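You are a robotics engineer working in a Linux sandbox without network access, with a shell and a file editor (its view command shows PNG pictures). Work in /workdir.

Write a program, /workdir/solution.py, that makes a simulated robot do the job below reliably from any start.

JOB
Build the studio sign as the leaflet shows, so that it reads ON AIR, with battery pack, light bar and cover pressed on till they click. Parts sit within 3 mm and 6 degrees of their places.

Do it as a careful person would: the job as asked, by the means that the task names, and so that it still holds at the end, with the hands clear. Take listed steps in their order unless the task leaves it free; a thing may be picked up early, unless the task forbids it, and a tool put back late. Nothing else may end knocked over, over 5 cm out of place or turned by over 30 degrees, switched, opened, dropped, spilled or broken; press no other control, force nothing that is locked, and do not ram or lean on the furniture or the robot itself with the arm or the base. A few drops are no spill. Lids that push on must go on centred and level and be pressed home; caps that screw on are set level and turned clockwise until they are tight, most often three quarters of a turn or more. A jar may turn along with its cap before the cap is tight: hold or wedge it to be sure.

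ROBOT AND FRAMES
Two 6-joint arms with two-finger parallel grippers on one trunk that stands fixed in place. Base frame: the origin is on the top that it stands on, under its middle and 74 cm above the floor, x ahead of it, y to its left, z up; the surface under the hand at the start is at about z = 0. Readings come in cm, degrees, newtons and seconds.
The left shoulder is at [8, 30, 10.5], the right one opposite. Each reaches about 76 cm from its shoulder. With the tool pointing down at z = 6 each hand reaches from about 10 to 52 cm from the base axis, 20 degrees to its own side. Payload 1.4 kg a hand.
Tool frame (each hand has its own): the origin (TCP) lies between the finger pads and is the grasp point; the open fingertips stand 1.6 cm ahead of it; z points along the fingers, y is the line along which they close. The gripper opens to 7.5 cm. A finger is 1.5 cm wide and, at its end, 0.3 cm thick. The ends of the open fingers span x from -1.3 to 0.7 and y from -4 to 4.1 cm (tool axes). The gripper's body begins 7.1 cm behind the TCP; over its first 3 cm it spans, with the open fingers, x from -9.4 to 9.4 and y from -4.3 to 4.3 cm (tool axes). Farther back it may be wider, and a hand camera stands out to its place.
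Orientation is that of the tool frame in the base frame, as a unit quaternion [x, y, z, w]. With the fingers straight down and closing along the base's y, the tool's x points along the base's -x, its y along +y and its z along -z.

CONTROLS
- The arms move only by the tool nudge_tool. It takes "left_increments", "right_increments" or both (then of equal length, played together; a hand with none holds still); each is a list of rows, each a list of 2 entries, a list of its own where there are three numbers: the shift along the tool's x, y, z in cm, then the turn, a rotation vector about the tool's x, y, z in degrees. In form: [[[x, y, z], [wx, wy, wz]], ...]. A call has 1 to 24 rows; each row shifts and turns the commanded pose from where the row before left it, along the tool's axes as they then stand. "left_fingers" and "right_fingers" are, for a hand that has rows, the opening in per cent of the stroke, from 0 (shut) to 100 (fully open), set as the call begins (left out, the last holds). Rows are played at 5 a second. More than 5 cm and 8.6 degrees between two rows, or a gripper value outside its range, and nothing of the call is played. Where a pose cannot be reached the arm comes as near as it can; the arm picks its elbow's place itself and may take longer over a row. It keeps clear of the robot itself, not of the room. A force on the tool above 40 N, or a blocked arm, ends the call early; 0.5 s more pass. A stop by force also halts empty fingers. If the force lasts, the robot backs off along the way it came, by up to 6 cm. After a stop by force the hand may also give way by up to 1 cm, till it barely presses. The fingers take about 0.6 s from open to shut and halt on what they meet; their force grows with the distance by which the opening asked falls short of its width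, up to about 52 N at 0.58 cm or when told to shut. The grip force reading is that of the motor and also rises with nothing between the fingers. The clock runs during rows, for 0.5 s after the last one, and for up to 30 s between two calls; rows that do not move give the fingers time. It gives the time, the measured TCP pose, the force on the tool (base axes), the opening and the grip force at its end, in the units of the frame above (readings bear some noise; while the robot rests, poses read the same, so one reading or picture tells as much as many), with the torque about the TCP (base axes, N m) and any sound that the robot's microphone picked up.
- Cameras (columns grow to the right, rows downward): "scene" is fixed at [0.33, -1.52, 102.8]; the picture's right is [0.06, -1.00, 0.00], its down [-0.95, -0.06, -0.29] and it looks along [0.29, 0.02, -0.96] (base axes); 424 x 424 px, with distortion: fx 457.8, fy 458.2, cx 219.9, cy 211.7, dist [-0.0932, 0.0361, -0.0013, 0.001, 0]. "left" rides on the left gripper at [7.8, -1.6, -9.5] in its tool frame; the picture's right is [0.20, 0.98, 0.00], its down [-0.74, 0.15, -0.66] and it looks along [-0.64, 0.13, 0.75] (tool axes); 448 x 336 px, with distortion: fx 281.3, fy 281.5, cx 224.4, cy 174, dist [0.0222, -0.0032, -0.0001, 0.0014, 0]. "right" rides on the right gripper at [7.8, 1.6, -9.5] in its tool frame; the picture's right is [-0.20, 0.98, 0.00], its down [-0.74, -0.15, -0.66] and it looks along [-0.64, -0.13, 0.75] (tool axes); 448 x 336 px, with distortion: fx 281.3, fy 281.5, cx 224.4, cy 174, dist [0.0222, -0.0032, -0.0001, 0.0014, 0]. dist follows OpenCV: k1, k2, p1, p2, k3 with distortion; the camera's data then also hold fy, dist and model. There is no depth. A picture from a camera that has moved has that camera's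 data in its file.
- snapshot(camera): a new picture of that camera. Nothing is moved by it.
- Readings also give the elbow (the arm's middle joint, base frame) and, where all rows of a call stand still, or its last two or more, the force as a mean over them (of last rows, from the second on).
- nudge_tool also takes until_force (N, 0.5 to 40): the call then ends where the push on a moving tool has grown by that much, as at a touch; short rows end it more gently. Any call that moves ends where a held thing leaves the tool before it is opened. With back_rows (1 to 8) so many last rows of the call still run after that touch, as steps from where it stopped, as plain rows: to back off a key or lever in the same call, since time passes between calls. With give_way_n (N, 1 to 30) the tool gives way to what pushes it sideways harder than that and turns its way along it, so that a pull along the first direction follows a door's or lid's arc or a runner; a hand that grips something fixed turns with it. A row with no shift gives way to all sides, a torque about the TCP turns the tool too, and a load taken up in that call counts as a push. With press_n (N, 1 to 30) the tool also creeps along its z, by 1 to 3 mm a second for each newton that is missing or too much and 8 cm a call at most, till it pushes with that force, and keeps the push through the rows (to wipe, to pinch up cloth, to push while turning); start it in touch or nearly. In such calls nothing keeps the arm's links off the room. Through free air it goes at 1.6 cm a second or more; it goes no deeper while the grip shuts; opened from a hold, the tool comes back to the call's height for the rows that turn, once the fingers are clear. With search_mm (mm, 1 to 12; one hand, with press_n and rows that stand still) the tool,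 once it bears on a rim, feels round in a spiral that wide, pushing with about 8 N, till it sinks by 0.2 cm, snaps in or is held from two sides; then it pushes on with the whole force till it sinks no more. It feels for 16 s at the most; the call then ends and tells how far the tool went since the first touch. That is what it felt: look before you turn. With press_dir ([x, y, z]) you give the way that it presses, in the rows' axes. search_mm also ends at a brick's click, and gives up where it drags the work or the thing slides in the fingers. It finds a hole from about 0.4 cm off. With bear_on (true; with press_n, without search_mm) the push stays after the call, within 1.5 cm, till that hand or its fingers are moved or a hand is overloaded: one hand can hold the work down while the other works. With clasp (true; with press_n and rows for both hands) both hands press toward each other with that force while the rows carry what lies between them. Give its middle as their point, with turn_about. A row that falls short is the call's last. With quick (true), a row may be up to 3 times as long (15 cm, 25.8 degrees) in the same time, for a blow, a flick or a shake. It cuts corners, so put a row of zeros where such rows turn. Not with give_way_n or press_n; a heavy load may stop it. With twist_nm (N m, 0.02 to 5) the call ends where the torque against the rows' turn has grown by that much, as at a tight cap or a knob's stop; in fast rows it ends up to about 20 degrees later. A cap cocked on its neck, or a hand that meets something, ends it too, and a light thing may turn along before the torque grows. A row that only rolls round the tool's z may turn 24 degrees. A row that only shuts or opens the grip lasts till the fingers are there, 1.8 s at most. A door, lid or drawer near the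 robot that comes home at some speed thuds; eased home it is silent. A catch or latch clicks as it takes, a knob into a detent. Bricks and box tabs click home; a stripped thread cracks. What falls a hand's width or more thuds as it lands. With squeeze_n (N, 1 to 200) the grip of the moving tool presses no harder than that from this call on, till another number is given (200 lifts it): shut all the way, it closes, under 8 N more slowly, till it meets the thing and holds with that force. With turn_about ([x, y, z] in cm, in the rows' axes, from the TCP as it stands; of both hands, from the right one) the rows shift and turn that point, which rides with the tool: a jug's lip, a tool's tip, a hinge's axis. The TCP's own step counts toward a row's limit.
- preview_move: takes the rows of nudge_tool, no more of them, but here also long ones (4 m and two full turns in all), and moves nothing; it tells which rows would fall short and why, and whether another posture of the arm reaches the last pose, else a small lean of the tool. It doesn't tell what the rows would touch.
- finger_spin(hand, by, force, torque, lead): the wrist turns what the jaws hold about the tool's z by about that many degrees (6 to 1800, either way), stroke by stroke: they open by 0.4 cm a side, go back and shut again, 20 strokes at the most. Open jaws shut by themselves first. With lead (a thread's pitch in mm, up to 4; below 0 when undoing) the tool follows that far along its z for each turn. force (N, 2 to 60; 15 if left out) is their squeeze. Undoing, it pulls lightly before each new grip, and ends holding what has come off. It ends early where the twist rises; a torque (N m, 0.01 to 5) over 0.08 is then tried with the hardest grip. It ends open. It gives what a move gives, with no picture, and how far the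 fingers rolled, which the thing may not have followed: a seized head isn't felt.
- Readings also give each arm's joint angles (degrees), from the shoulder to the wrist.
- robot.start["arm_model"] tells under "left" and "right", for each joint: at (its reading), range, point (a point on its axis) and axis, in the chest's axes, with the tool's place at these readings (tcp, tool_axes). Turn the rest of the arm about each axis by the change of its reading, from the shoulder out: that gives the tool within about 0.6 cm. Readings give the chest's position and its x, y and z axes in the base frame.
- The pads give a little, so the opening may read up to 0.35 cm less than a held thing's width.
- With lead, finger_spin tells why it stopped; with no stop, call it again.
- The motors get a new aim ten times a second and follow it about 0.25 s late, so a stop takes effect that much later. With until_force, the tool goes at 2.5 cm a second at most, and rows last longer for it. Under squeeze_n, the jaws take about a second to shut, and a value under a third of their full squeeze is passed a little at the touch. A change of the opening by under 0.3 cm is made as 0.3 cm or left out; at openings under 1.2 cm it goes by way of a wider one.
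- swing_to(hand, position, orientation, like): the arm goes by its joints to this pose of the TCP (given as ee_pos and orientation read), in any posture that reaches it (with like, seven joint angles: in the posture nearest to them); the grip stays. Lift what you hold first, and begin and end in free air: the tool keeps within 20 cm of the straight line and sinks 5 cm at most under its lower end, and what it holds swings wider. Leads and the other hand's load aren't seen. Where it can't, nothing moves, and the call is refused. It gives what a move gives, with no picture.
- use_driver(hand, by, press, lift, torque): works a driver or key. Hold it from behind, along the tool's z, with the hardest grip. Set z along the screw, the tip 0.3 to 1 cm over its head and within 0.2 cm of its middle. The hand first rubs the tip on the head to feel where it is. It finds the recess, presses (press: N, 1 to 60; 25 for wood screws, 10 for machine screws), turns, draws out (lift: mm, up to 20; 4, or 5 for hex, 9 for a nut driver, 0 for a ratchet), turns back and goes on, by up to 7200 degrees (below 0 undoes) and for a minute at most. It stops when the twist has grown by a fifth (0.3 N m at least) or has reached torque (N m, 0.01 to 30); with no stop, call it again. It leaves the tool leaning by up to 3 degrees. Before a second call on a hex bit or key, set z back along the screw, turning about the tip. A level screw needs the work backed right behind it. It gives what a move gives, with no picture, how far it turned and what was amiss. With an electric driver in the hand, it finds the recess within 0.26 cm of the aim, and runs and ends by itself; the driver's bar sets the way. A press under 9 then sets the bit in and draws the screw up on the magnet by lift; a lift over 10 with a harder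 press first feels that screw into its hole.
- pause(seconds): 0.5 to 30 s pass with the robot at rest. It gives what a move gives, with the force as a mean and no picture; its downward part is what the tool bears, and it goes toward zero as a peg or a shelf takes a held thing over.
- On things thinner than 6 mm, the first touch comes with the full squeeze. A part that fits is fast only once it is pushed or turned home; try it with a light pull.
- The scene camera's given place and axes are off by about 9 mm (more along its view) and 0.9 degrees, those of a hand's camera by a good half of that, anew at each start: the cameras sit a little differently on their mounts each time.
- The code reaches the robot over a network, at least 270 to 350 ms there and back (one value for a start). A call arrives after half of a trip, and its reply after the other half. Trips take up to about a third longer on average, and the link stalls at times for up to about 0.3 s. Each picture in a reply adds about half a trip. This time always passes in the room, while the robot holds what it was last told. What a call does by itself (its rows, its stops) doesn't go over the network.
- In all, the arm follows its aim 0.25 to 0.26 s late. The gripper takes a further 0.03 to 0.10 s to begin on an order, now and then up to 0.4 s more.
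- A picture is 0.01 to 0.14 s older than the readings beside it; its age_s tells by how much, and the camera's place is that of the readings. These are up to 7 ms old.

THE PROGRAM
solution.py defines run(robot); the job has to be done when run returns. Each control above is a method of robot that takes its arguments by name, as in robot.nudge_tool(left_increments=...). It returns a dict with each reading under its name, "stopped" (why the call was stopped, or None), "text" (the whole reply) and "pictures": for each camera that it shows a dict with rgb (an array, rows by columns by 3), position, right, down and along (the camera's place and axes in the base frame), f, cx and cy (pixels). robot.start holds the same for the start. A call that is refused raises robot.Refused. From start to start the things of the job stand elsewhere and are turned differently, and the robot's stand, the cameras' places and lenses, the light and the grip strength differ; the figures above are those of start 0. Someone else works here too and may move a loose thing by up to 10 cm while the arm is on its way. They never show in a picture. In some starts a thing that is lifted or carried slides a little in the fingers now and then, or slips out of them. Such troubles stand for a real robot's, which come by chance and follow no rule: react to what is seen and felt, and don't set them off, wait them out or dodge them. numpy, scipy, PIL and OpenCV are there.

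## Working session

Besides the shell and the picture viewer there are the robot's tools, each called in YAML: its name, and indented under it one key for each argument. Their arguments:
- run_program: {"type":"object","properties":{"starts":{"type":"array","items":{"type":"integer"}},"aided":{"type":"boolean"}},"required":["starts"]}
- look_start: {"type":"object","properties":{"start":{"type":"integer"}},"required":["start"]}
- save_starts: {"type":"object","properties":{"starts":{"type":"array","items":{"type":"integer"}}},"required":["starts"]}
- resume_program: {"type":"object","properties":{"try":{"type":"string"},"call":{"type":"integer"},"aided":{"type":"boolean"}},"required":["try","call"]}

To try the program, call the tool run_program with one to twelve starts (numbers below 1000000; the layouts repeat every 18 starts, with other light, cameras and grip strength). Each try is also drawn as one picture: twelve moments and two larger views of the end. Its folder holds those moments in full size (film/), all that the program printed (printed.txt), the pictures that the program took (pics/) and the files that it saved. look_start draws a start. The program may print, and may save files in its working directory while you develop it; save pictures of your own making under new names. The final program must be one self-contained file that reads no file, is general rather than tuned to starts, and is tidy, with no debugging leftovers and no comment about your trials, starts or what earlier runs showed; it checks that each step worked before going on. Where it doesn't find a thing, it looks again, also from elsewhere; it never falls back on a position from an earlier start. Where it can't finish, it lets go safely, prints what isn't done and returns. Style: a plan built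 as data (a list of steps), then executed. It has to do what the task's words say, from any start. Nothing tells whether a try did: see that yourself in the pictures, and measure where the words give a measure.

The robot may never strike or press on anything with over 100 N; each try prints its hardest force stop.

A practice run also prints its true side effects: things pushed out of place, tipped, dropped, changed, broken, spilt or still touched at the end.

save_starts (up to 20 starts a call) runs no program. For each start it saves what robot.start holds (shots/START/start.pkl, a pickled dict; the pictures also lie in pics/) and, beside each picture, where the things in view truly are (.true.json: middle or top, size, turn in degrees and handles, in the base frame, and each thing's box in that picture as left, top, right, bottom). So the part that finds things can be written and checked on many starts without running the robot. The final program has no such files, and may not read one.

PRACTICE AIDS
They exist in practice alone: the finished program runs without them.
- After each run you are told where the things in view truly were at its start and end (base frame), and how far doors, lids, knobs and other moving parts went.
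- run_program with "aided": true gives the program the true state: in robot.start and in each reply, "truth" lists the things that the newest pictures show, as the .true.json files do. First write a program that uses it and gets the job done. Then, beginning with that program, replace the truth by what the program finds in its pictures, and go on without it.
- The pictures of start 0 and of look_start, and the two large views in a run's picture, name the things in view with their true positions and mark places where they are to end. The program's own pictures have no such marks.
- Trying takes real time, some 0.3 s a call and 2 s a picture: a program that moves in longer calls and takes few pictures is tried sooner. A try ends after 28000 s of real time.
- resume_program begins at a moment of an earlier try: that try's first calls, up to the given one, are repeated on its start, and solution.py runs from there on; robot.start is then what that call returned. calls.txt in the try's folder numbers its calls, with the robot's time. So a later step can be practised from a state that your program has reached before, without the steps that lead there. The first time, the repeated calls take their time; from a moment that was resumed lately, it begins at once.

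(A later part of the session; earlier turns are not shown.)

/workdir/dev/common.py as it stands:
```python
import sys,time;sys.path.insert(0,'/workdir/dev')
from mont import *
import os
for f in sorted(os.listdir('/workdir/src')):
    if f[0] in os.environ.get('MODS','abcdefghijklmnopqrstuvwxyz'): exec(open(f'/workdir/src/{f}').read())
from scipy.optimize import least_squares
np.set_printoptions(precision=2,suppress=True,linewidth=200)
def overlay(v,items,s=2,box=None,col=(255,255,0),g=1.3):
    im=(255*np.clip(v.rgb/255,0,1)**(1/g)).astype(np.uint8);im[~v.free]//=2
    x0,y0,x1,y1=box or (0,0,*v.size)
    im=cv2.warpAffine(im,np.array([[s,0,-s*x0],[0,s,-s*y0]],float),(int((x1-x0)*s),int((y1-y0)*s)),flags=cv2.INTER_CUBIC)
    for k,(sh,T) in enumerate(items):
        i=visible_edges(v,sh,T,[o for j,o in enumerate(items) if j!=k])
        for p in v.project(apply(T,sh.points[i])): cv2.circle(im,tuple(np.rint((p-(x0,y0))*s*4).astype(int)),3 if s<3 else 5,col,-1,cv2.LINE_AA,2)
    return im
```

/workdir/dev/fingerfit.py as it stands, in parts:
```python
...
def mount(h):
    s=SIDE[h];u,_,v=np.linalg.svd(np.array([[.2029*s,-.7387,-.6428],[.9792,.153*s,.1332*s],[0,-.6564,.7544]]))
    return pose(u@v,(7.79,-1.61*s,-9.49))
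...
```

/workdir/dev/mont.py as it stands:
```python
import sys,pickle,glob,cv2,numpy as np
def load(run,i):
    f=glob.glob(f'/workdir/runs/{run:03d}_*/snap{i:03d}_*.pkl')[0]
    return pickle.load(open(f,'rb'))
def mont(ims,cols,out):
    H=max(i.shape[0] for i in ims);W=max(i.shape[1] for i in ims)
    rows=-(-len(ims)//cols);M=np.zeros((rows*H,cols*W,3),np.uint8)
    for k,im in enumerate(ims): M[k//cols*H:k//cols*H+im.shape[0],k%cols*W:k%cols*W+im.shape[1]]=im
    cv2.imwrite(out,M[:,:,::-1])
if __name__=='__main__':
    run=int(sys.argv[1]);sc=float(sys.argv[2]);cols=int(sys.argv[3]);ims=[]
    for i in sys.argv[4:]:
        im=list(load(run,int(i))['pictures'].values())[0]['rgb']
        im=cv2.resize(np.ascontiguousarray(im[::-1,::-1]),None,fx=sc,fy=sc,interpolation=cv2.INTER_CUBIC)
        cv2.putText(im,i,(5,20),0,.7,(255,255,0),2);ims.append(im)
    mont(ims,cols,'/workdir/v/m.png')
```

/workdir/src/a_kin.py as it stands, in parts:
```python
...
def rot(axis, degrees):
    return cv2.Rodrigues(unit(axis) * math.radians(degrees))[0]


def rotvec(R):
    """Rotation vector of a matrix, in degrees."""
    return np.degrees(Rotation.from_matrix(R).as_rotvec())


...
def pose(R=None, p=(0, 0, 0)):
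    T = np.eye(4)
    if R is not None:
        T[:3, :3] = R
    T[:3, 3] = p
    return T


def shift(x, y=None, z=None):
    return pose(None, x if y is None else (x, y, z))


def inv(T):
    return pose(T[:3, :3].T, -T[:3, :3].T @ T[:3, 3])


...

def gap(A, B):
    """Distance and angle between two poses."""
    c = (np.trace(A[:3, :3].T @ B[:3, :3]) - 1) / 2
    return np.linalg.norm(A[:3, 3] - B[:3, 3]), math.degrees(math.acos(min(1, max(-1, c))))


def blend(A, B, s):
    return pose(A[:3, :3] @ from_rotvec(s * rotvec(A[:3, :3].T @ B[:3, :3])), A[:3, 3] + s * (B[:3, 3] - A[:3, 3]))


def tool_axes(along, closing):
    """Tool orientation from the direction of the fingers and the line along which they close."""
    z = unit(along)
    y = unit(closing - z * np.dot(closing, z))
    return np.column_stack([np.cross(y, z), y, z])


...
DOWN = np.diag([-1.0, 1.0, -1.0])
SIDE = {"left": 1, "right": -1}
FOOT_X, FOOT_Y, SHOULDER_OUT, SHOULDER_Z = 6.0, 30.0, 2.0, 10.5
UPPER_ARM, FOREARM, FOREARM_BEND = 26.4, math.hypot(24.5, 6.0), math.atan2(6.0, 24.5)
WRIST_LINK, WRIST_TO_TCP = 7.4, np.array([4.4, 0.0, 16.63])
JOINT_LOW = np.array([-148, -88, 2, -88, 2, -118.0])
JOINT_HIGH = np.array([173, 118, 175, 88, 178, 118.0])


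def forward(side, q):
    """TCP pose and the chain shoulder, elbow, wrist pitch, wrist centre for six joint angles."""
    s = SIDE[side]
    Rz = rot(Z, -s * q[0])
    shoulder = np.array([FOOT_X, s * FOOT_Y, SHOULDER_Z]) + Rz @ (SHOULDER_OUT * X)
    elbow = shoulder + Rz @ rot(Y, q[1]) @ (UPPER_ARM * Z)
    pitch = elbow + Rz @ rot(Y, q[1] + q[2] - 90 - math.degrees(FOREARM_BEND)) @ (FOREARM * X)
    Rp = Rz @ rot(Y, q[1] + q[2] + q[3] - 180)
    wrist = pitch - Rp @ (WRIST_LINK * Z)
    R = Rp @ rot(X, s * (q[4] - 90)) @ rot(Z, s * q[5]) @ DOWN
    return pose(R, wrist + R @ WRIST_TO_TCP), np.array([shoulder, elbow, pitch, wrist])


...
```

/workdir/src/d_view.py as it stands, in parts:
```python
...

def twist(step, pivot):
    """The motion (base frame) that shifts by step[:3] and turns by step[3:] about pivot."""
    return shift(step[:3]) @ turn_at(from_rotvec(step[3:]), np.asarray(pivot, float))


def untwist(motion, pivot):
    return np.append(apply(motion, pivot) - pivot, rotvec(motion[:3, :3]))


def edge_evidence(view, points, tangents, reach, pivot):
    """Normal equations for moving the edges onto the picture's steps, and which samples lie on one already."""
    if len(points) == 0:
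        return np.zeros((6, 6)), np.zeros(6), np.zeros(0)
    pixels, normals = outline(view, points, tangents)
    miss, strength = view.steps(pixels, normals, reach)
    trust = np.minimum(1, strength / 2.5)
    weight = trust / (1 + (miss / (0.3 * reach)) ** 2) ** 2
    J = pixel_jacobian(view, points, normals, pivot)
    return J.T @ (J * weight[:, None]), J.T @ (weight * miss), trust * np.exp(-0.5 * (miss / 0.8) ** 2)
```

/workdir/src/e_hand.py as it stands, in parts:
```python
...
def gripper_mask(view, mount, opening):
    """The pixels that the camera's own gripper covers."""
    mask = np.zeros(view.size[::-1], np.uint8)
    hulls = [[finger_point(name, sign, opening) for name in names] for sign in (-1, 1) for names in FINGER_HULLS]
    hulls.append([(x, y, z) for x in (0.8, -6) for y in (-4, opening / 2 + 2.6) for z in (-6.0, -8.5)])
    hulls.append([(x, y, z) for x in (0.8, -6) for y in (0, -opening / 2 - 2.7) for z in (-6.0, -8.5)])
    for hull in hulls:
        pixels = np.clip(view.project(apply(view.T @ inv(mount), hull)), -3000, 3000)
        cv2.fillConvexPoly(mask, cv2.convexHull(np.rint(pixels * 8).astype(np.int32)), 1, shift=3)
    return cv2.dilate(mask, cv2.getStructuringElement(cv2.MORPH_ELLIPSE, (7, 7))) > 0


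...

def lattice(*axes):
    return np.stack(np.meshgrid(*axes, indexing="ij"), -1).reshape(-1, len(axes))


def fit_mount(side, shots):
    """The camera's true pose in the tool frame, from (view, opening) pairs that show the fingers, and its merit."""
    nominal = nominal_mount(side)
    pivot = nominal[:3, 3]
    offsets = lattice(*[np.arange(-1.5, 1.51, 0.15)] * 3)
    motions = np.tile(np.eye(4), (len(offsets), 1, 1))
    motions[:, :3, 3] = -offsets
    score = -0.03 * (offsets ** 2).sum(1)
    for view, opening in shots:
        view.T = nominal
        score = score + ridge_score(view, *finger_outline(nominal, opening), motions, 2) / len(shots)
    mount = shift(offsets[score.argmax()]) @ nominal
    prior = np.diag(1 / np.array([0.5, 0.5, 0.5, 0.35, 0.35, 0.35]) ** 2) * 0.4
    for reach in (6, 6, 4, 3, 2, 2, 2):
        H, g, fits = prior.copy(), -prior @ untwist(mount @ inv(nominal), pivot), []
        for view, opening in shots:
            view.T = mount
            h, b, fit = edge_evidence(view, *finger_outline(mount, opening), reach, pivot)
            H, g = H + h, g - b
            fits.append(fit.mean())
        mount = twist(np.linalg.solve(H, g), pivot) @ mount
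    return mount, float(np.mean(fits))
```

```bash
cd /workdir; cp src/a_kin.py dev/a_kin_old.py; python3 - <<'E'
s=open('src/a_kin.py').read()
a=s.index("def forward(side, q):")
s=s[:a]+'''def spins(axis, radians):
    """Rotation matrices about one of the axes 0, 1, 2."""
    R = np.zeros(np.shape(radians) + (3, 3))
    i, j = (axis + 1) % 3, (axis + 2) % 3
    R[..., axis, axis] = 1
    R[..., i, i] = R[..., j, j] = np.cos(radians)
    R[..., j, i] = np.sin(radians)
    R[..., i, j] = -R[..., j, i]
    return R


def forward(side, q):
    """TCP poses for rows of six joint angles, and the chain: shoulder, elbow, wrist pitch, wrist, wrist motor."""
    s = SIDE[side]
    q = np.radians(np.moveaxis(np.asarray(q, float), -1, 0))
    Rz = spins(2, -s * q[0])
    shoulder = np.array([FOOT_X, s * FOOT_Y, SHOULDER_Z]) + SHOULDER_OUT * Rz[..., 0]
    elbow = shoulder + UPPER_ARM * (Rz @ spins(1, q[1]))[..., 2]
    pitch = elbow + FOREARM * (Rz @ spins(1, q[1] + q[2] - np.pi / 2 - FOREARM_BEND))[..., 0]
    Rp = Rz @ spins(1, q[1] + q[2] + q[3] - np.pi)
    wrist = pitch - WRIST_LINK * Rp[..., 2]
    T = np.zeros(q[0].shape + (4, 4))
    T[..., :3, :3] = Rp @ spins(0, s * (q[4] - np.pi / 2)) @ spins(2, s * q[5]) @ DOWN
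    T[..., :3, 3] = wrist + T[..., :3, :3] @ WRIST_TO_TCP
    T[..., 3, 3] = 1
    return T, np.stack([shoulder, elbow, pitch, wrist, wrist + 5 * Rp[..., 0]], -2)


def inverse(side, T):
    """Elbow-up joint angles for TCP poses; NaN where the arm is too short."""
    s = SIDE[side]
    R = T[..., :3, :3]
    w = T[..., :3, 3] - R @ WRIST_TO_TCP - (FOOT_X, s * FOOT_Y, SHOULDER_Z)
    heading = np.arctan2(w[..., 1], w[..., 0])
    M = spins(2, -heading) @ R @ DOWN
    pitch = np.arctan2(M[..., 0, 2], M[..., 2, 2])
    r = np.hypot(w[..., 0], w[..., 1]) + WRIST_LINK * np.sin(pitch) - SHOULDER_OUT
    h = w[..., 2] + WRIST_LINK * np.cos(pitch)
    cosine = (r * r + h * h - UPPER_ARM ** 2 - FOREARM ** 2) / (2 * UPPER_ARM * FOREARM)
    bend = np.arccos(np.where(np.abs(cosine) < 1, cosine, np.nan))
    lift = np.arctan2(r, h) - np.arctan2(FOREARM * np.sin(bend), UPPER_ARM + FOREARM * cosine)
    elbow = bend + FOREARM_BEND
    return np.degrees(np.stack([-s * heading, lift, elbow, pitch + np.pi - lift - elbow,
                                np.pi / 2 - s * np.arcsin(np.clip(M[..., 1, 2], -1, 1)),
                                s * np.arctan2(M[..., 1, 0], M[..., 1, 1])], -1))


def leeway(q):
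    """Degrees left to the nearest limit of the postures that are used; negative beyond."""
    return np.nan_to_num(np.minimum(q - JOINT_LOW, JOINT_HIGH - q).min(-1), nan=-99)


def joint_jacobian(side, q):
    """Shift and turn of the TCP for one degree of each joint."""
    T = forward(side, np.vstack([q, q + 0.01 * np.eye(6)]))[0]
    return np.column_stack([untwist(A @ inv(T[0]), T[0, :3, 3]) for A in T[1:]]) / 0.01
'''
s=s.replace("JOINT_LOW = np.array([-148, -88, 2, -88, 2, -118.0])\nJOINT_HIGH = np.array([173, 118, 175, 88, 178, 118.0])","JOINT_LOW = np.array([-100, -55, 32, -80, 12, -118.0])\nJOINT_HIGH = np.array([125, 100, 150, 88, 168, 118.0])")
d=open('src/d_view.py').read()
i=d.index("def twist(");j=d.index("def edge_evidence")
tw=d[i:j];open('src/d_view.py','w').write(d[:i]+d[j:])
s=s.replace("def gap(A, B):",tw+"def gap(A, B):")
h=open('src/e_hand.py').read();i=h.index("def lattice");j=h.index("def fit_mount");la=h[i:j]
h=h[:i]+h[j:]
h=h.replace("""    hulls.append([(x, y, z) for x in (0.8, -6) for y in (-4, opening / 2 + 2.6) for z in (-6.0, -8.5)])
    hulls.append([(x, y, z) for x in (0.8, -6) for y in (0, -opening / 2 - 2.7) for z in (-6.0, -8.5)])
""","""    hulls += [[(x, y, z) for x in (front, -6) for y in span for z in (-6.05, -8.5)]
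              for front, span in ((0.66, (opening / 2 - 3.6, opening / 2 + 2.6)), (-1.2, (-opening / 2 - 2.7, 4)))]
""")
open('src/e_hand.py','w').write(h)
s=s.replace("def tool_axes(",la+"def tool_axes(")
open('src/a_kin.py','w').write(s)
E
cat > src/f_space.py <<'E'


# ---------------------------------------------------------------- free space

def finger_balls():
    """Balls (x, y from the pad outward, z, radius) that fill one finger."""
    balls = []
    for z in (1.45, 1.0, 0.5, -0.1, -0.8, -1.6, -2.5, -3.6, -4.9):
        inner = np.interp(z, (-6.05, 1.62), (0.36, 0))
        r = (np.interp(z, (-6.2, -4.29, -1.09, 1.67), (2.75, 2.1, 0.75, 0.26)) - inner) / 2
        near, far = 0.58 - r, np.interp(z, (-6.05, 1.5), (-7.9, -0.8)) + r
        balls += [(x, inner + r, z, r) for x in np.linspace(far, near, math.ceil((near - far) / (0.35 + r)) + 1)]
    return np.array(balls)


FINGER_BALLS = finger_balls()
BODY_BALLS = np.array([(x, y, -7.7, 1.9) for x in (-8, -5.5, -3, -0.5) for y in (-3.3, -1.1, 1.1, 3.3)]
                      + [(-4.4, 0, z, 3.9) for z in (-11, -14, -17)] + [(x, 0, -12, 1.7) for x in (0.5, 3, 5.5)])


def gripper_balls(mount, opening):
    outward = FINGER_BALLS + (0, opening / 2, 0, 0)
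    camera = np.append(mount[:3, 3] - mount[:3, 2], 2.6)
    return np.vstack([outward, outward * (1, -1, 1, 1), BODY_BALLS, camera])


def link_balls(chain):
    """Balls along the upper arm, the forearm and the wrist, for chains as forward gives them."""
    shoulder, elbow, pitch, wrist, motor = np.moveaxis(chain, -2, 0)
    centres = [shoulder + s * (elbow - shoulder) for s in (0.25, 0.5, 0.75)]
    centres += [elbow + s * (pitch - elbow) for s in (0, 0.2, 0.4, 0.6, 0.8)] + [pitch, wrist, motor]
    return np.stack(centres, -2), np.array([5, 5, 5, 6, 6, 5.5, 5, 5, 5, 4.5, 4.2])


def shell_balls(shape):
    """Small balls all over a shape's bounding box."""
    r = min(0.45, (shape.high - shape.low).min() / 2)
    axes = [np.linspace(a + r, b - r, math.ceil((b - a - 2 * r) / 1.1) + 1) for a, b in zip(shape.low, shape.high)]
    centres = lattice(*axes)
    return np.column_stack([centres, np.full(len(centres), r)])


def box(low, high, T=None):
    """An obstacle: its centre's pose and its half sizes."""
    low, high = np.array(low, float), np.array(high, float)
    return (np.eye(4) if T is None else T) @ shift((low + high) / 2), (high - low) / 2


def clearance(centres, radii, boxes, enough=4.0):
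    """For each set of balls (n, k, 3), the least gap to the table and the boxes, up to enough."""
    n, k = centres.shape[:2]
    flat = centres.reshape(-1, 3).astype(np.float32)
    radii = np.tile(radii, n).astype(np.float32)
    bottom = flat[:, 2] - radii
    gaps = np.minimum(bottom, enough)
    slack = radii + enough
    for T, half in boxes:
        extent = np.abs(T[:3, :3]) @ half
        near = np.flatnonzero(bottom < T[2, 3] + extent[2] + enough)
        for axis in (1, 0):
            near = near[np.abs(flat[near, axis] - T[axis, 3]) < extent[axis] + slack[near]]
        if len(near):
            beyond = np.abs((flat[near] - T[:3, 3]) @ T[:3, :3]) - half
            distance = np.linalg.norm(np.maximum(beyond, 0), axis=1) + np.minimum(beyond.max(1), 0)
            gaps[near] = np.minimum(gaps[near], distance - radii[near])
    return gaps.reshape(n, k).min(1)


JOINT_LEVER = np.array([0.7, 0.7, 0.6, 0.45, 0.35, 0.25])


def joint_line(a, b, step=1.0):
    """Postures from a to b, so close that nothing on the arm moves much more than step between them."""
    n = max(1, math.ceil(np.linalg.norm((b - a) * JOINT_LEVER) / step))
    return a + np.linspace(0, 1, n + 1)[1:, None] * (b - a)


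def find_path(start, goal, is_free, rounds=250):
    """Corners of a free path in joint space (two trees grown toward each other), or None."""
    def passable(a, b):
        line = joint_line(a, b)
        return is_free(line[::-5]).all() and is_free(line).all()

    if passable(start, goal):
        return [start, goal]
    chance = np.random.default_rng(1)
    trees = [([start], [-1]), ([goal], [-1])]

    def grow(tree, aim):
        nodes, parents = tree
        nearest = int(np.linalg.norm((np.array(nodes) - aim) * JOINT_LEVER, axis=1).argmin())
        line = joint_line(nodes[nearest], aim)
        free = is_free(line)
        reached = len(line) if free.all() else int(free.argmin()) - 1
        if reached <= 0:
            return False
        nodes.append(line[reached - 1])
        parents.append(nearest)
        return free.all()

    def branch(tree):
        nodes, parents = tree
        i, found = len(nodes) - 1, []
        while i >= 0:
            found.append(nodes[i])
            i = parents[i]
        return found

    for k in range(rounds):
        spread = min(1.0, 0.3 + k / 40)
        aim = start + chance.random() * (goal - start) + spread * (chance.normal(size=6) * (20, 15, 20, 20, 20, 30)
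                                                                   - (0, 15, 25, 10, 0, 0))
        first, second = trees[k % 2], trees[1 - k % 2]
        grow(first, np.clip(aim, JOINT_LOW + 3, JOINT_HIGH - 3))
        if grow(second, first[0][-1]):
            path = branch(trees[0])[::-1] + branch(trees[1])[1:]
            short = [path[0]]
            i = 0
            while i < len(path) - 1:
                i = next((j for j in range(len(path) - 1, i + 1, -1) if passable(path[i], path[j])), i + 1)
                short.append(path[i])
            return short
    return None
E
cat > dev/e3.py <<'E'
import pickle,time
np.set_printoptions(precision=2,suppress=True,linewidth=200)
def rp(r,h): return pose(Rotation.from_quat(r[h+'_orientation']).as_matrix(),r[h+'_ee_pos'])
def run(robot):
    h='right';Z6=[[0,0,0],[0,0,0]]
    def sw(T):
        t=time.time();r=robot.swing_to(hand=h,position=T[:3,3].tolist(),orientation=Rotation.from_matrix(T[:3,:3]).as_quat().tolist())
        print('swing',r['t'],round(time.time()-t,2),T[:3,3],rp(r,h)[:3,3]-T[:3,3],inverse(h,rp(r,h))-inverse(h,T),r[h+'_force']);return r
    def nd(tag,rows,**kw):
        t=time.time();r=robot.nudge_tool(right_increments=rows,**kw)
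        print(tag,r['t'],round(time.time()-t,2),rp(r,h)[:3,3],r[h+'_force'],r['stopped'],[l for l in r['text'].split('\n') if not l.startswith(('left','right_','chest','t:','right joints'))]);return r
    sw(pose(rot(Y,-10)@DOWN,[38,-30,16]))
    for p in [(42,-10,15),(42,-10,15),(42,-10,15.3),(42,-10,14),(42,-9,14),(42,-10,14),(41,-10,14),(42,-10,14),(42,-10,6)]: sw(pose(DOWN,p))
    for i in range(3): nd('zero',[Z6])
    nd('shut',[Z6],right_fingers=0)
    nd('touch',[[[0,0,.5],[0,0,0]]]*12,until_force=6)
    nd('zero',[Z6]);nd('zero',[Z6])
    nd('up',[[[0,0,-.5],[0,0,0]]]*2)
    nd('press',[Z6]*10,press_n=10)
    nd('zero',[Z6]);nd('up',[[[0,0,-.5],[0,0,0]]]*2)
    nd('press',[Z6]*10,press_n=25)
    nd('up',[[[0,0,-.5],[0,0,0]]]*2)
    nd('search',[Z6]*3,press_n=12,search_mm=3)
    nd('up',[[[0,0,-.5],[0,0,0]]]*2)
    nd('deep',[[[0,0,.25],[0,0,0]]]*8)
    nd('deep',[[[0,0,.25],[0,0,0]]]*2)
    nd('deep',[[[0,0,.25],[0,0,0]]]*2)
    nd('up',[[[0,0,-1],[0,0,0]]]*3)
    print(robot.preview_move(right_increments=[[[0,0,-1],[0,0,0]]])['text'])
    sw(pose(DOWN,[42,-10,6]))
    # is the plinth fixed? push its rear side gently
    sw(pose(DOWN,[38,-10,4.0]))
    nd('push',[[[.4,0,0],[0,0,0]]]*12,until_force=14)
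    nd('back',[[[-1,0,0],[0,0,0]]]*3)
    sw(pose(DOWN,[42,-10,14]))
E
cat src/a_kin.py dev/e3.py > solution.py; python3 - <<'E'
exec(open('/workdir/dev/common.py').read())
for h in SIDE:
    q=JOINT_LOW+(JOINT_HIGH-JOINT_LOW)*np.random.rand(500,6);T,c=forward(h,q);q2=inverse(h,T);print((np.abs(q2-q).max(1)<1e-5).mean(),np.nanmax(np.abs(forward(h,q2)[0]-T)))
print(forward('left',[0.7,25.16,76.74,78.68,89.25,0.94])[0],len(FINGER_BALLS))
E
```

```text
0.916 2.842170943040401e-14
0.896 4.263256414560601e-14
[[-1.   -0.   -0.01 39.79]
 [-0.    1.   -0.01 29.3 ]
 [ 0.01 -0.01 -1.   11.23]
 [ 0.    0.    0.    1.  ]] 48
```

run_program:
  starts: [0]
  aided: true

```text
start 0: the program crashed; ended at 1 s after 2 calls; force stops 0; side effects: none; picture: runs/005_start0/film.png
truly, at the start (base frame, cm): o-shaped letter middle [22.0, 16.8, 3.5], turned -174.0 degrees; n-shaped letter middle [42.9, 28.0, 3.5], turned 75.0 degrees; a-shaped letter middle [53.6, 28.2, 0.6], turned 126.0 degrees; i-shaped letter middle [54.7, 21.6, 0.6], turned 104.0 degrees; r-shaped letter middle [27.3, 23.0, 3.5], turned -134.0 degrees; red panel middle [35.5, -22.3, 4.9], turned 0.0 degrees; light bar middle [42.0, 3.8, 1.3], turned -61.0 degrees; battery pack middle [48.2, -17.0, 2.0], turned -110.0 degrees; sign cover middle [35.5, -33.5, 1.9], turned 0.0 degrees; field recorder middle [48.0, 38.5, 3.1], turned -90.0 degrees; purple t-shirt middle [36.3, -51.2, 4.4], its own corners (two of the hem, then the upper outer ends) [[35.5, -41.8, 0.3], [38.1, -52.2, 0.2], [23.4, -43.1, 1.2], [42.2, -44.3, 0.1]], the middle of its top edge [33.1, -62.2, 0.5], 12% lying open; blue lead middle [33.4, 49.5, 0.3]; headphone amp middle [48.0, 51.5, 3.7], turned -90.0 degrees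; blue work board middle [35.5, -4.0, 1.3], turned -90.0 degrees; sign plinth middle [29.1, -4.0, 6.1], turned -90.0 degrees; studio sign leaflet middle [61.2, -4.2, 13.3], turned -90.0 degrees
truly, at the end (base frame, cm): o-shaped letter middle [22.0, 16.8, 3.5], turned -174.0 degrees; n-shaped letter middle [42.9, 28.0, 3.5], turned 75.0 degrees; a-shaped letter middle [53.6, 28.2, 0.6], turned 126.0 degrees; i-shaped letter middle [54.7, 21.6, 0.6], turned 104.0 degrees; r-shaped letter middle [27.3, 23.0, 3.5], turned -134.0 degrees; red panel middle [35.5, -22.3, 4.9], turned 0.0 degrees; light bar middle [42.0, 3.8, 1.3], turned -61.0 degrees; battery pack middle [48.2, -17.0, 2.0], turned -110.0 degrees; sign cover middle [35.5, -33.5, 1.9], turned 0.0 degrees; field recorder middle [48.0, 38.5, 3.1], turned -90.0 degrees; blue lead middle [33.4, 49.5, 0.3]; purple t-shirt middle [36.3, -51.2, 4.4], its own corners (two of the hem, then the upper outer ends) [[35.5, -41.8, 0.3], [38.1, -52.2, 0.2], [23.4, -43.1, 1.2], [42.2, -44.3, 0.1]], the middle of its top edge [33.1, -62.2, 0.5], 12% lying open; headphone amp middle [48.0, 51.5, 3.7], turned -90.0 degrees; sign plinth middle [29.1, -4.0, 6.1], turned -90.0 degrees; blue work board middle [35.5, -4.0, 1.3], turned -90.0 degrees; studio sign leaflet middle [61.2, -4.2, 13.3], turned -90.0 degrees
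swing 1.1 1.52 [ 38. -30.  16.] [-0.24  0.51  0.67] [ 0.38  0.07 -1.62  1.9  -0.82  0.79] [1.9, 0.9, 4.6]
Traceback (most recent call last):
  File "solution.py", line 164, in run
    for p in [(42,-10,15),(42,-10,15),(42,-10,15.3),(42,-10,14),(42,-9,14),(42,-10,14),(41,-10,14),(42,-10,14),(42,-10,6)]: sw(pose(DOWN,p))
                                                                                                                            ~~^^^^^^^^^^^^^^
  File "solution.py", line 158, in sw
    t=time.time();r=robot.swing_to(hand=h,position=T[:3,3].tolist(),orientation=Rotation.from_matrix(T[:3,:3]).as_quat().tolist())
                    ~~~~~~~~~~~~~~^^^^^^^^^^^^^^^^^^^^^^^^^^^^^^^^^^^^^^^^^^^^^^^^^^^^^^^^^^^^^^^^^^^^^^^^^^^^^^^^^^^^^^^^^^^^^^^^
Refused: it found no way there; nothing moved
```

```bash
cd /workdir; python3 - <<'E'
s=open('dev/e3.py').read()
s=s.replace("        t=time.time();r=robot.swing_to(hand=h,position=T[:3,3].tolist(),orientation=Rotation.from_matrix(T[:3,:3]).as_quat().tolist())\n","""        t=time.time()
        try: r=robot.swing_to(hand=h,position=T[:3,3].tolist(),orientation=Rotation.from_matrix(T[:3,:3]).as_quat().tolist())
        except robot.Refused as e:
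            print('refused',T[:3,3],e);r=robot.pause(seconds=.5);A=rp(r,h);D=[inv(blend(A,T,i/10))@blend(A,T,(i+1)/10) for i in range(10)]
            r=robot.nudge_tool(right_increments=[[d[:3,3].tolist(),rotvec(d[:3,:3]).tolist()] for d in D])
""")
s=s.replace("for p in [(42,-10,15),(42,-10,15),(42,-10,15.3),(42,-10,14),(42,-9,14),(42,-10,14),(41,-10,14),(42,-10,14),(42,-10,6)]","for p in [(41,-10,15),(41,-10,15),(41,-10,15.3),(41,-10,14),(41,-9,14),(41,-10,14),(40,-10,14),(41,-10,14),(41,-10,6)]").replace("[42,-10","[41,-10")
open('dev/e3.py','w').write(s)
E
cat src/a_kin.py dev/e3.py > solution.py
```

```text
(no output)
```

run_program:
  starts: [0]
  aided: true

```text
start 0: the program ran to its end; ended at 83 s after 53 calls; force stops 0; side effects: none; picture: runs/006_start0/film.png
truly, at the start (base frame, cm): o-shaped letter middle [22.0, 16.8, 3.5], turned -174.0 degrees; n-shaped letter middle [42.9, 28.0, 3.5], turned 75.0 degrees; a-shaped letter middle [53.6, 28.2, 0.6], turned 126.0 degrees; i-shaped letter middle [54.7, 21.6, 0.6], turned 104.0 degrees; r-shaped letter middle [27.3, 23.0, 3.5], turned -134.0 degrees; red panel middle [35.5, -22.3, 4.9], turned 0.0 degrees; light bar middle [42.0, 3.8, 1.3], turned -61.0 degrees; battery pack middle [48.2, -17.0, 2.0], turned -110.0 degrees; sign cover middle [35.5, -33.5, 1.9], turned 0.0 degrees; field recorder middle [48.0, 38.5, 3.1], turned -90.0 degrees; purple t-shirt middle [36.3, -51.2, 4.4], its own corners (two of the hem, then the upper outer ends) [[35.5, -41.8, 0.3], [38.1, -52.2, 0.2], [23.4, -43.1, 1.2], [42.2, -44.3, 0.1]], the middle of its top edge [33.1, -62.2, 0.5], 12% lying open; blue lead middle [33.4, 49.5, 0.3]; headphone amp middle [48.0, 51.5, 3.7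], turned -90.0 degrees; blue work board middle [35.5, -4.0, 1.3], turned -90.0 degrees; sign plinth middle [29.1, -4.0, 6.1], turned -90.0 degrees; studio sign leaflet middle [61.2, -4.2, 13.3], turned -90.0 degrees
truly, at the end (base frame, cm): o-shaped letter middle [22.0, 16.8, 3.5], turned -174.0 degrees; n-shaped letter middle [42.9, 28.0, 3.5], turned 75.0 degrees; a-shaped letter middle [53.6, 28.2, 0.6], turned 126.0 degrees; i-shaped letter middle [54.7, 21.6, 0.6], turned 104.0 degrees; r-shaped letter middle [27.3, 23.0, 3.5], turned -134.0 degrees; red panel middle [35.5, -22.3, 4.9], turned 0.0 degrees; light bar middle [42.0, 3.8, 1.3], turned -61.0 degrees; battery pack middle [48.2, -17.0, 2.0], turned -110.0 degrees; sign cover middle [35.5, -33.5, 1.9], turned 0.0 degrees; blue work board middle [35.5, -4.0, 1.3], turned -90.0 degrees; field recorder middle [48.0, 38.5, 3.1], turned -90.0 degrees; sign plinth middle [29.1, -4.0, 6.1], turned -90.0 degrees; studio sign leaflet middle [61.2, -4.2, 13.3], turned -90.0 degrees; blue lead middle [33.4, 49.5, 0.3]; headphone amp middle [48.0, 51.5, 3.7], turned -90.0 degrees; purple t-shirt middle [36.3, -51.2, 4.4], its own corners (two of the hem, then the upper outer ends) [[35.5, -41.8, 0.3], [38.1, -52.2, 0.2], [23.4, -43.1, 1.2], [42.2, -44.3, 0.1]], the middle of its top edge [33.1, -62.2, 0.5], 12% lying open
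1 2.81 [ 40. -10.  14.] [ 0.06 -2.4  -0.05] [-2.58 -6.64 10.75 -6.39  0.8  -2.83] [-9.5, -5.7, -5.5]
refused [ 41. -10.  14.] it found no way there; nothing moved
swing 25.1 3.37 [ 41. -10.  14.] [-0.81 -2.   -0.27] [-1.57 -9.73 16.76 -9.3   0.82 -1.7 ] [-8.6, -4.4, -5.6]
swing 26.3 1.1 [ 41. -10.   6.] [-0.45 -0.8   0.57] [-0.4  -0.42 -0.39  2.24  0.57 -0.97] [1.7, 0.4, -0.2]
zero 27.3 1.05 [ 41.16 -10.46   6.47] [2.0, 0.9, 2.2] None []
zero 28.3 1.57 [ 41.16 -10.45   6.46] [2.5, 0.9, 1.3] None []
zero 29.3 0.96 [ 41.15 -10.45   6.46] [2.3, -0.8, 1.7] None []
shut 30.7 1.39 [ 41.12 -10.43   6.44] [-1.6, -2.6, 0.2] None []
touch 34.1 4.29 [ 41.33 -10.36   2.3 ] [-0.1, -0.7, 1.5] stopped in row 12 (right hand): the force on the tool changed by as much as was asked; the commanded pose now lies on the row's line, as far along as the tool got ["stopped in row 12 (right hand): the force on the tool changed by as much as was asked; the commanded pose now lies on the row's line, as far along as the tool got"]
zero 35.1 2.24 [ 41.33 -10.37   2.31] [-0.8, -0.7, 0.9] None []
zero 36.1 1.64 [ 41.33 -10.37   2.31] [0.1, -0.9, 0.0] None []
up 37.4 1.46 [ 41.05 -10.51   2.46] [-4.8, -2.5, -3.5] None []
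press 40.2 3.88 [ 41.41 -10.36   2.18] [6.2, 3.6, 10.3] None []
zero 41.2 2.28 [ 41.41 -10.36   2.18] [6.3, 3.0, 10.6] None []
up 42.4 1.98 [ 41.38 -10.33   2.22] [0.6, 0.2, 6.4] None []
press 45.2 4.88 [ 41.36 -10.3    1.98] [2.3, 0.6, 22.1] None []
up 46.4 2.56 [ 41.36 -10.34   2.02] [-2.0, -1.2, 18.3] None []
search 63.4 34.71 [ 41.43 -10.5    2.11] [0.4, 0.5, 10.5] None ['the right tool went since the first touch: [0.01, 0.0, 0.0]']
up 64.7 3.05 [ 41.43 -10.52   2.15] [-4.7, -1.7, 6.6] None []
deep 67.1 4.81 [ 41.44 -10.49   2.06] [3.7, 2.0, 17.4] None []
deep 68.3 2.45 [ 41.46 -10.48   2.06] [2.3, 1.5, 18.7] None []
deep 69.5 2.31 [ 41.46 -10.47   2.04] [3.7, 1.0, 21.2] None []
up 70.9 3.31 [ 41.44 -10.54   2.16] [-5.4, -2.1, 7.4] None []
every row is in reach
swing 72.4 1.92 [ 41. -10.   6.] [ 0.87 -0.06 -0.22] [-0.47 -0.45  0.93 -2.68  0.19 -0.82] [-3.9, -2.8, -1.1]
swing 73.6 1.42 [ 38. -10.   4.] [-0.4  -0.61 -0.77] [-0.36  1.99 -0.88  1.96  0.17 -0.92] [7.6, 3.8, 0.1]
push 76.8 4.33 [ 34.6  -10.38   3.4 ] [9.7, 1.2, 0.7] None []
back 78.2 2.89 [ 36.08 -10.02   4.01] [-7.3, -3.0, -1.4] None []
refused [ 41. -10.  14.] it found no way there; nothing moved
swing 82.4 4.94 [ 41. -10.  14.] [-0.85  0.05 -1.95] [ 0.75 -6.32 15.3  -9.89  0.48  0.75] [-9.4, -4.3, -4.6]
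```

```bash
cd /workdir; ls -la . src dev runs; wc -l src/*.py dev/*.py
```

```text
.:
total 44
drwxr-xr-x  9 agent agent 4096 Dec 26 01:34 .
drwxr-xr-x 22 root  root  4096 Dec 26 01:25 ..
drwxr-xr-x  2 agent agent 4096 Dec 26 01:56 dev
drwxr-xr-x  2 agent agent 4096 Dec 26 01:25 pics
drwxr-xr-x  7 agent agent 4096 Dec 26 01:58 runs
drwxr-xr-x 20 agent agent 4096 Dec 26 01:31 shots
-rw-r--r--  1 agent agent 7392 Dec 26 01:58 solution.py
drwxr-xr-x  2 agent agent 4096 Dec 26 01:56 src
drwxr-xr-x  3 agent agent 4096 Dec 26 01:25 start0
drwxr-xr-x  2 agent agent 4096 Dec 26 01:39 v

dev:
total 60
drwxr-xr-x 2 agent agent 4096 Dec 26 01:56 .
drwxr-xr-x 9 agent agent 4096 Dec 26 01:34 ..
-rw-r--r-- 1 agent agent 3941 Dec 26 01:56 a_kin_old.py
-rw-r--r-- 1 agent agent 3177 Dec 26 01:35 base0.py
-rw-r--r-- 1 agent agent  896 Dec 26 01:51 common.py
-rw-r--r-- 1 agent agent  658 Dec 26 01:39 crop.py
-rw-r--r-- 1 agent agent 1308 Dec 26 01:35 e1.py
-rw-r--r-- 1 agent agent 1494 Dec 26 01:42 e2.py
-rw-r--r-- 1 agent agent 2200 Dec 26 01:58 e3.py
-rw-r--r-- 1 agent agent 3968 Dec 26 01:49 fingerfit.py
-rw-r--r-- 1 agent agent  581 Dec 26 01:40 grid.py
-rw-r--r-- 1 agent agent  854 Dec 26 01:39 mont.py
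-rw-r--r-- 1 agent agent 1328 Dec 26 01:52 site.pkl
-rw-r--r-- 1 agent agent 5880 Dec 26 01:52 sitefit.py

runs:
total 28
drwxr-xr-x 7 agent agent 4096 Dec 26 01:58 .
drwxr-xr-x 9 agent agent 4096 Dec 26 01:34 ..
drwxr-xr-x 3 agent agent 4096 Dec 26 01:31 002_start1
drwxr-xr-x 4 agent agent 4096 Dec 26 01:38 003_start0
drwxr-xr-x 4 agent agent 4096 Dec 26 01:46 004_start0
drwxr-xr-x 4 agent agent 4096 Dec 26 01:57 005_start0
drwxr-xr-x 4 agent agent 4096 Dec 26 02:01 006_start0

src:
total 48
drwxr-xr-x 2 agent agent 4096 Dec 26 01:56 .
drwxr-xr-x 9 agent agent 4096 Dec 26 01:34 ..
-rw-r--r-- 1 agent agent 5192 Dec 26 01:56 a_kin.py
-rw-r--r-- 1 agent agent 4838 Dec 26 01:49 b_shapes.py
-rw-r--r-- 1 agent agent 7203 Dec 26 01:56 d_view.py
-rw-r--r-- 1 agent agent 4511 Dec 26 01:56 e_hand.py
-rw-r--r-- 1 agent agent 5226 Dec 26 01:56 f_space.py
  151 src/a_kin.py
  107 src/b_shapes.py
  133 src/d_view.py
   88 src/e_hand.py
  123 src/f_space.py
  121 dev/a_kin_old.py
   65 dev/base0.py
   15 dev/common.py
   12 dev/crop.py
   17 dev/e1.py
   31 dev/e2.py
   39 dev/e3.py
   61 dev/fingerfit.py
   11 dev/grid.py
   16 dev/mont.py
   77 dev/sitefit.py
 1067 total
```

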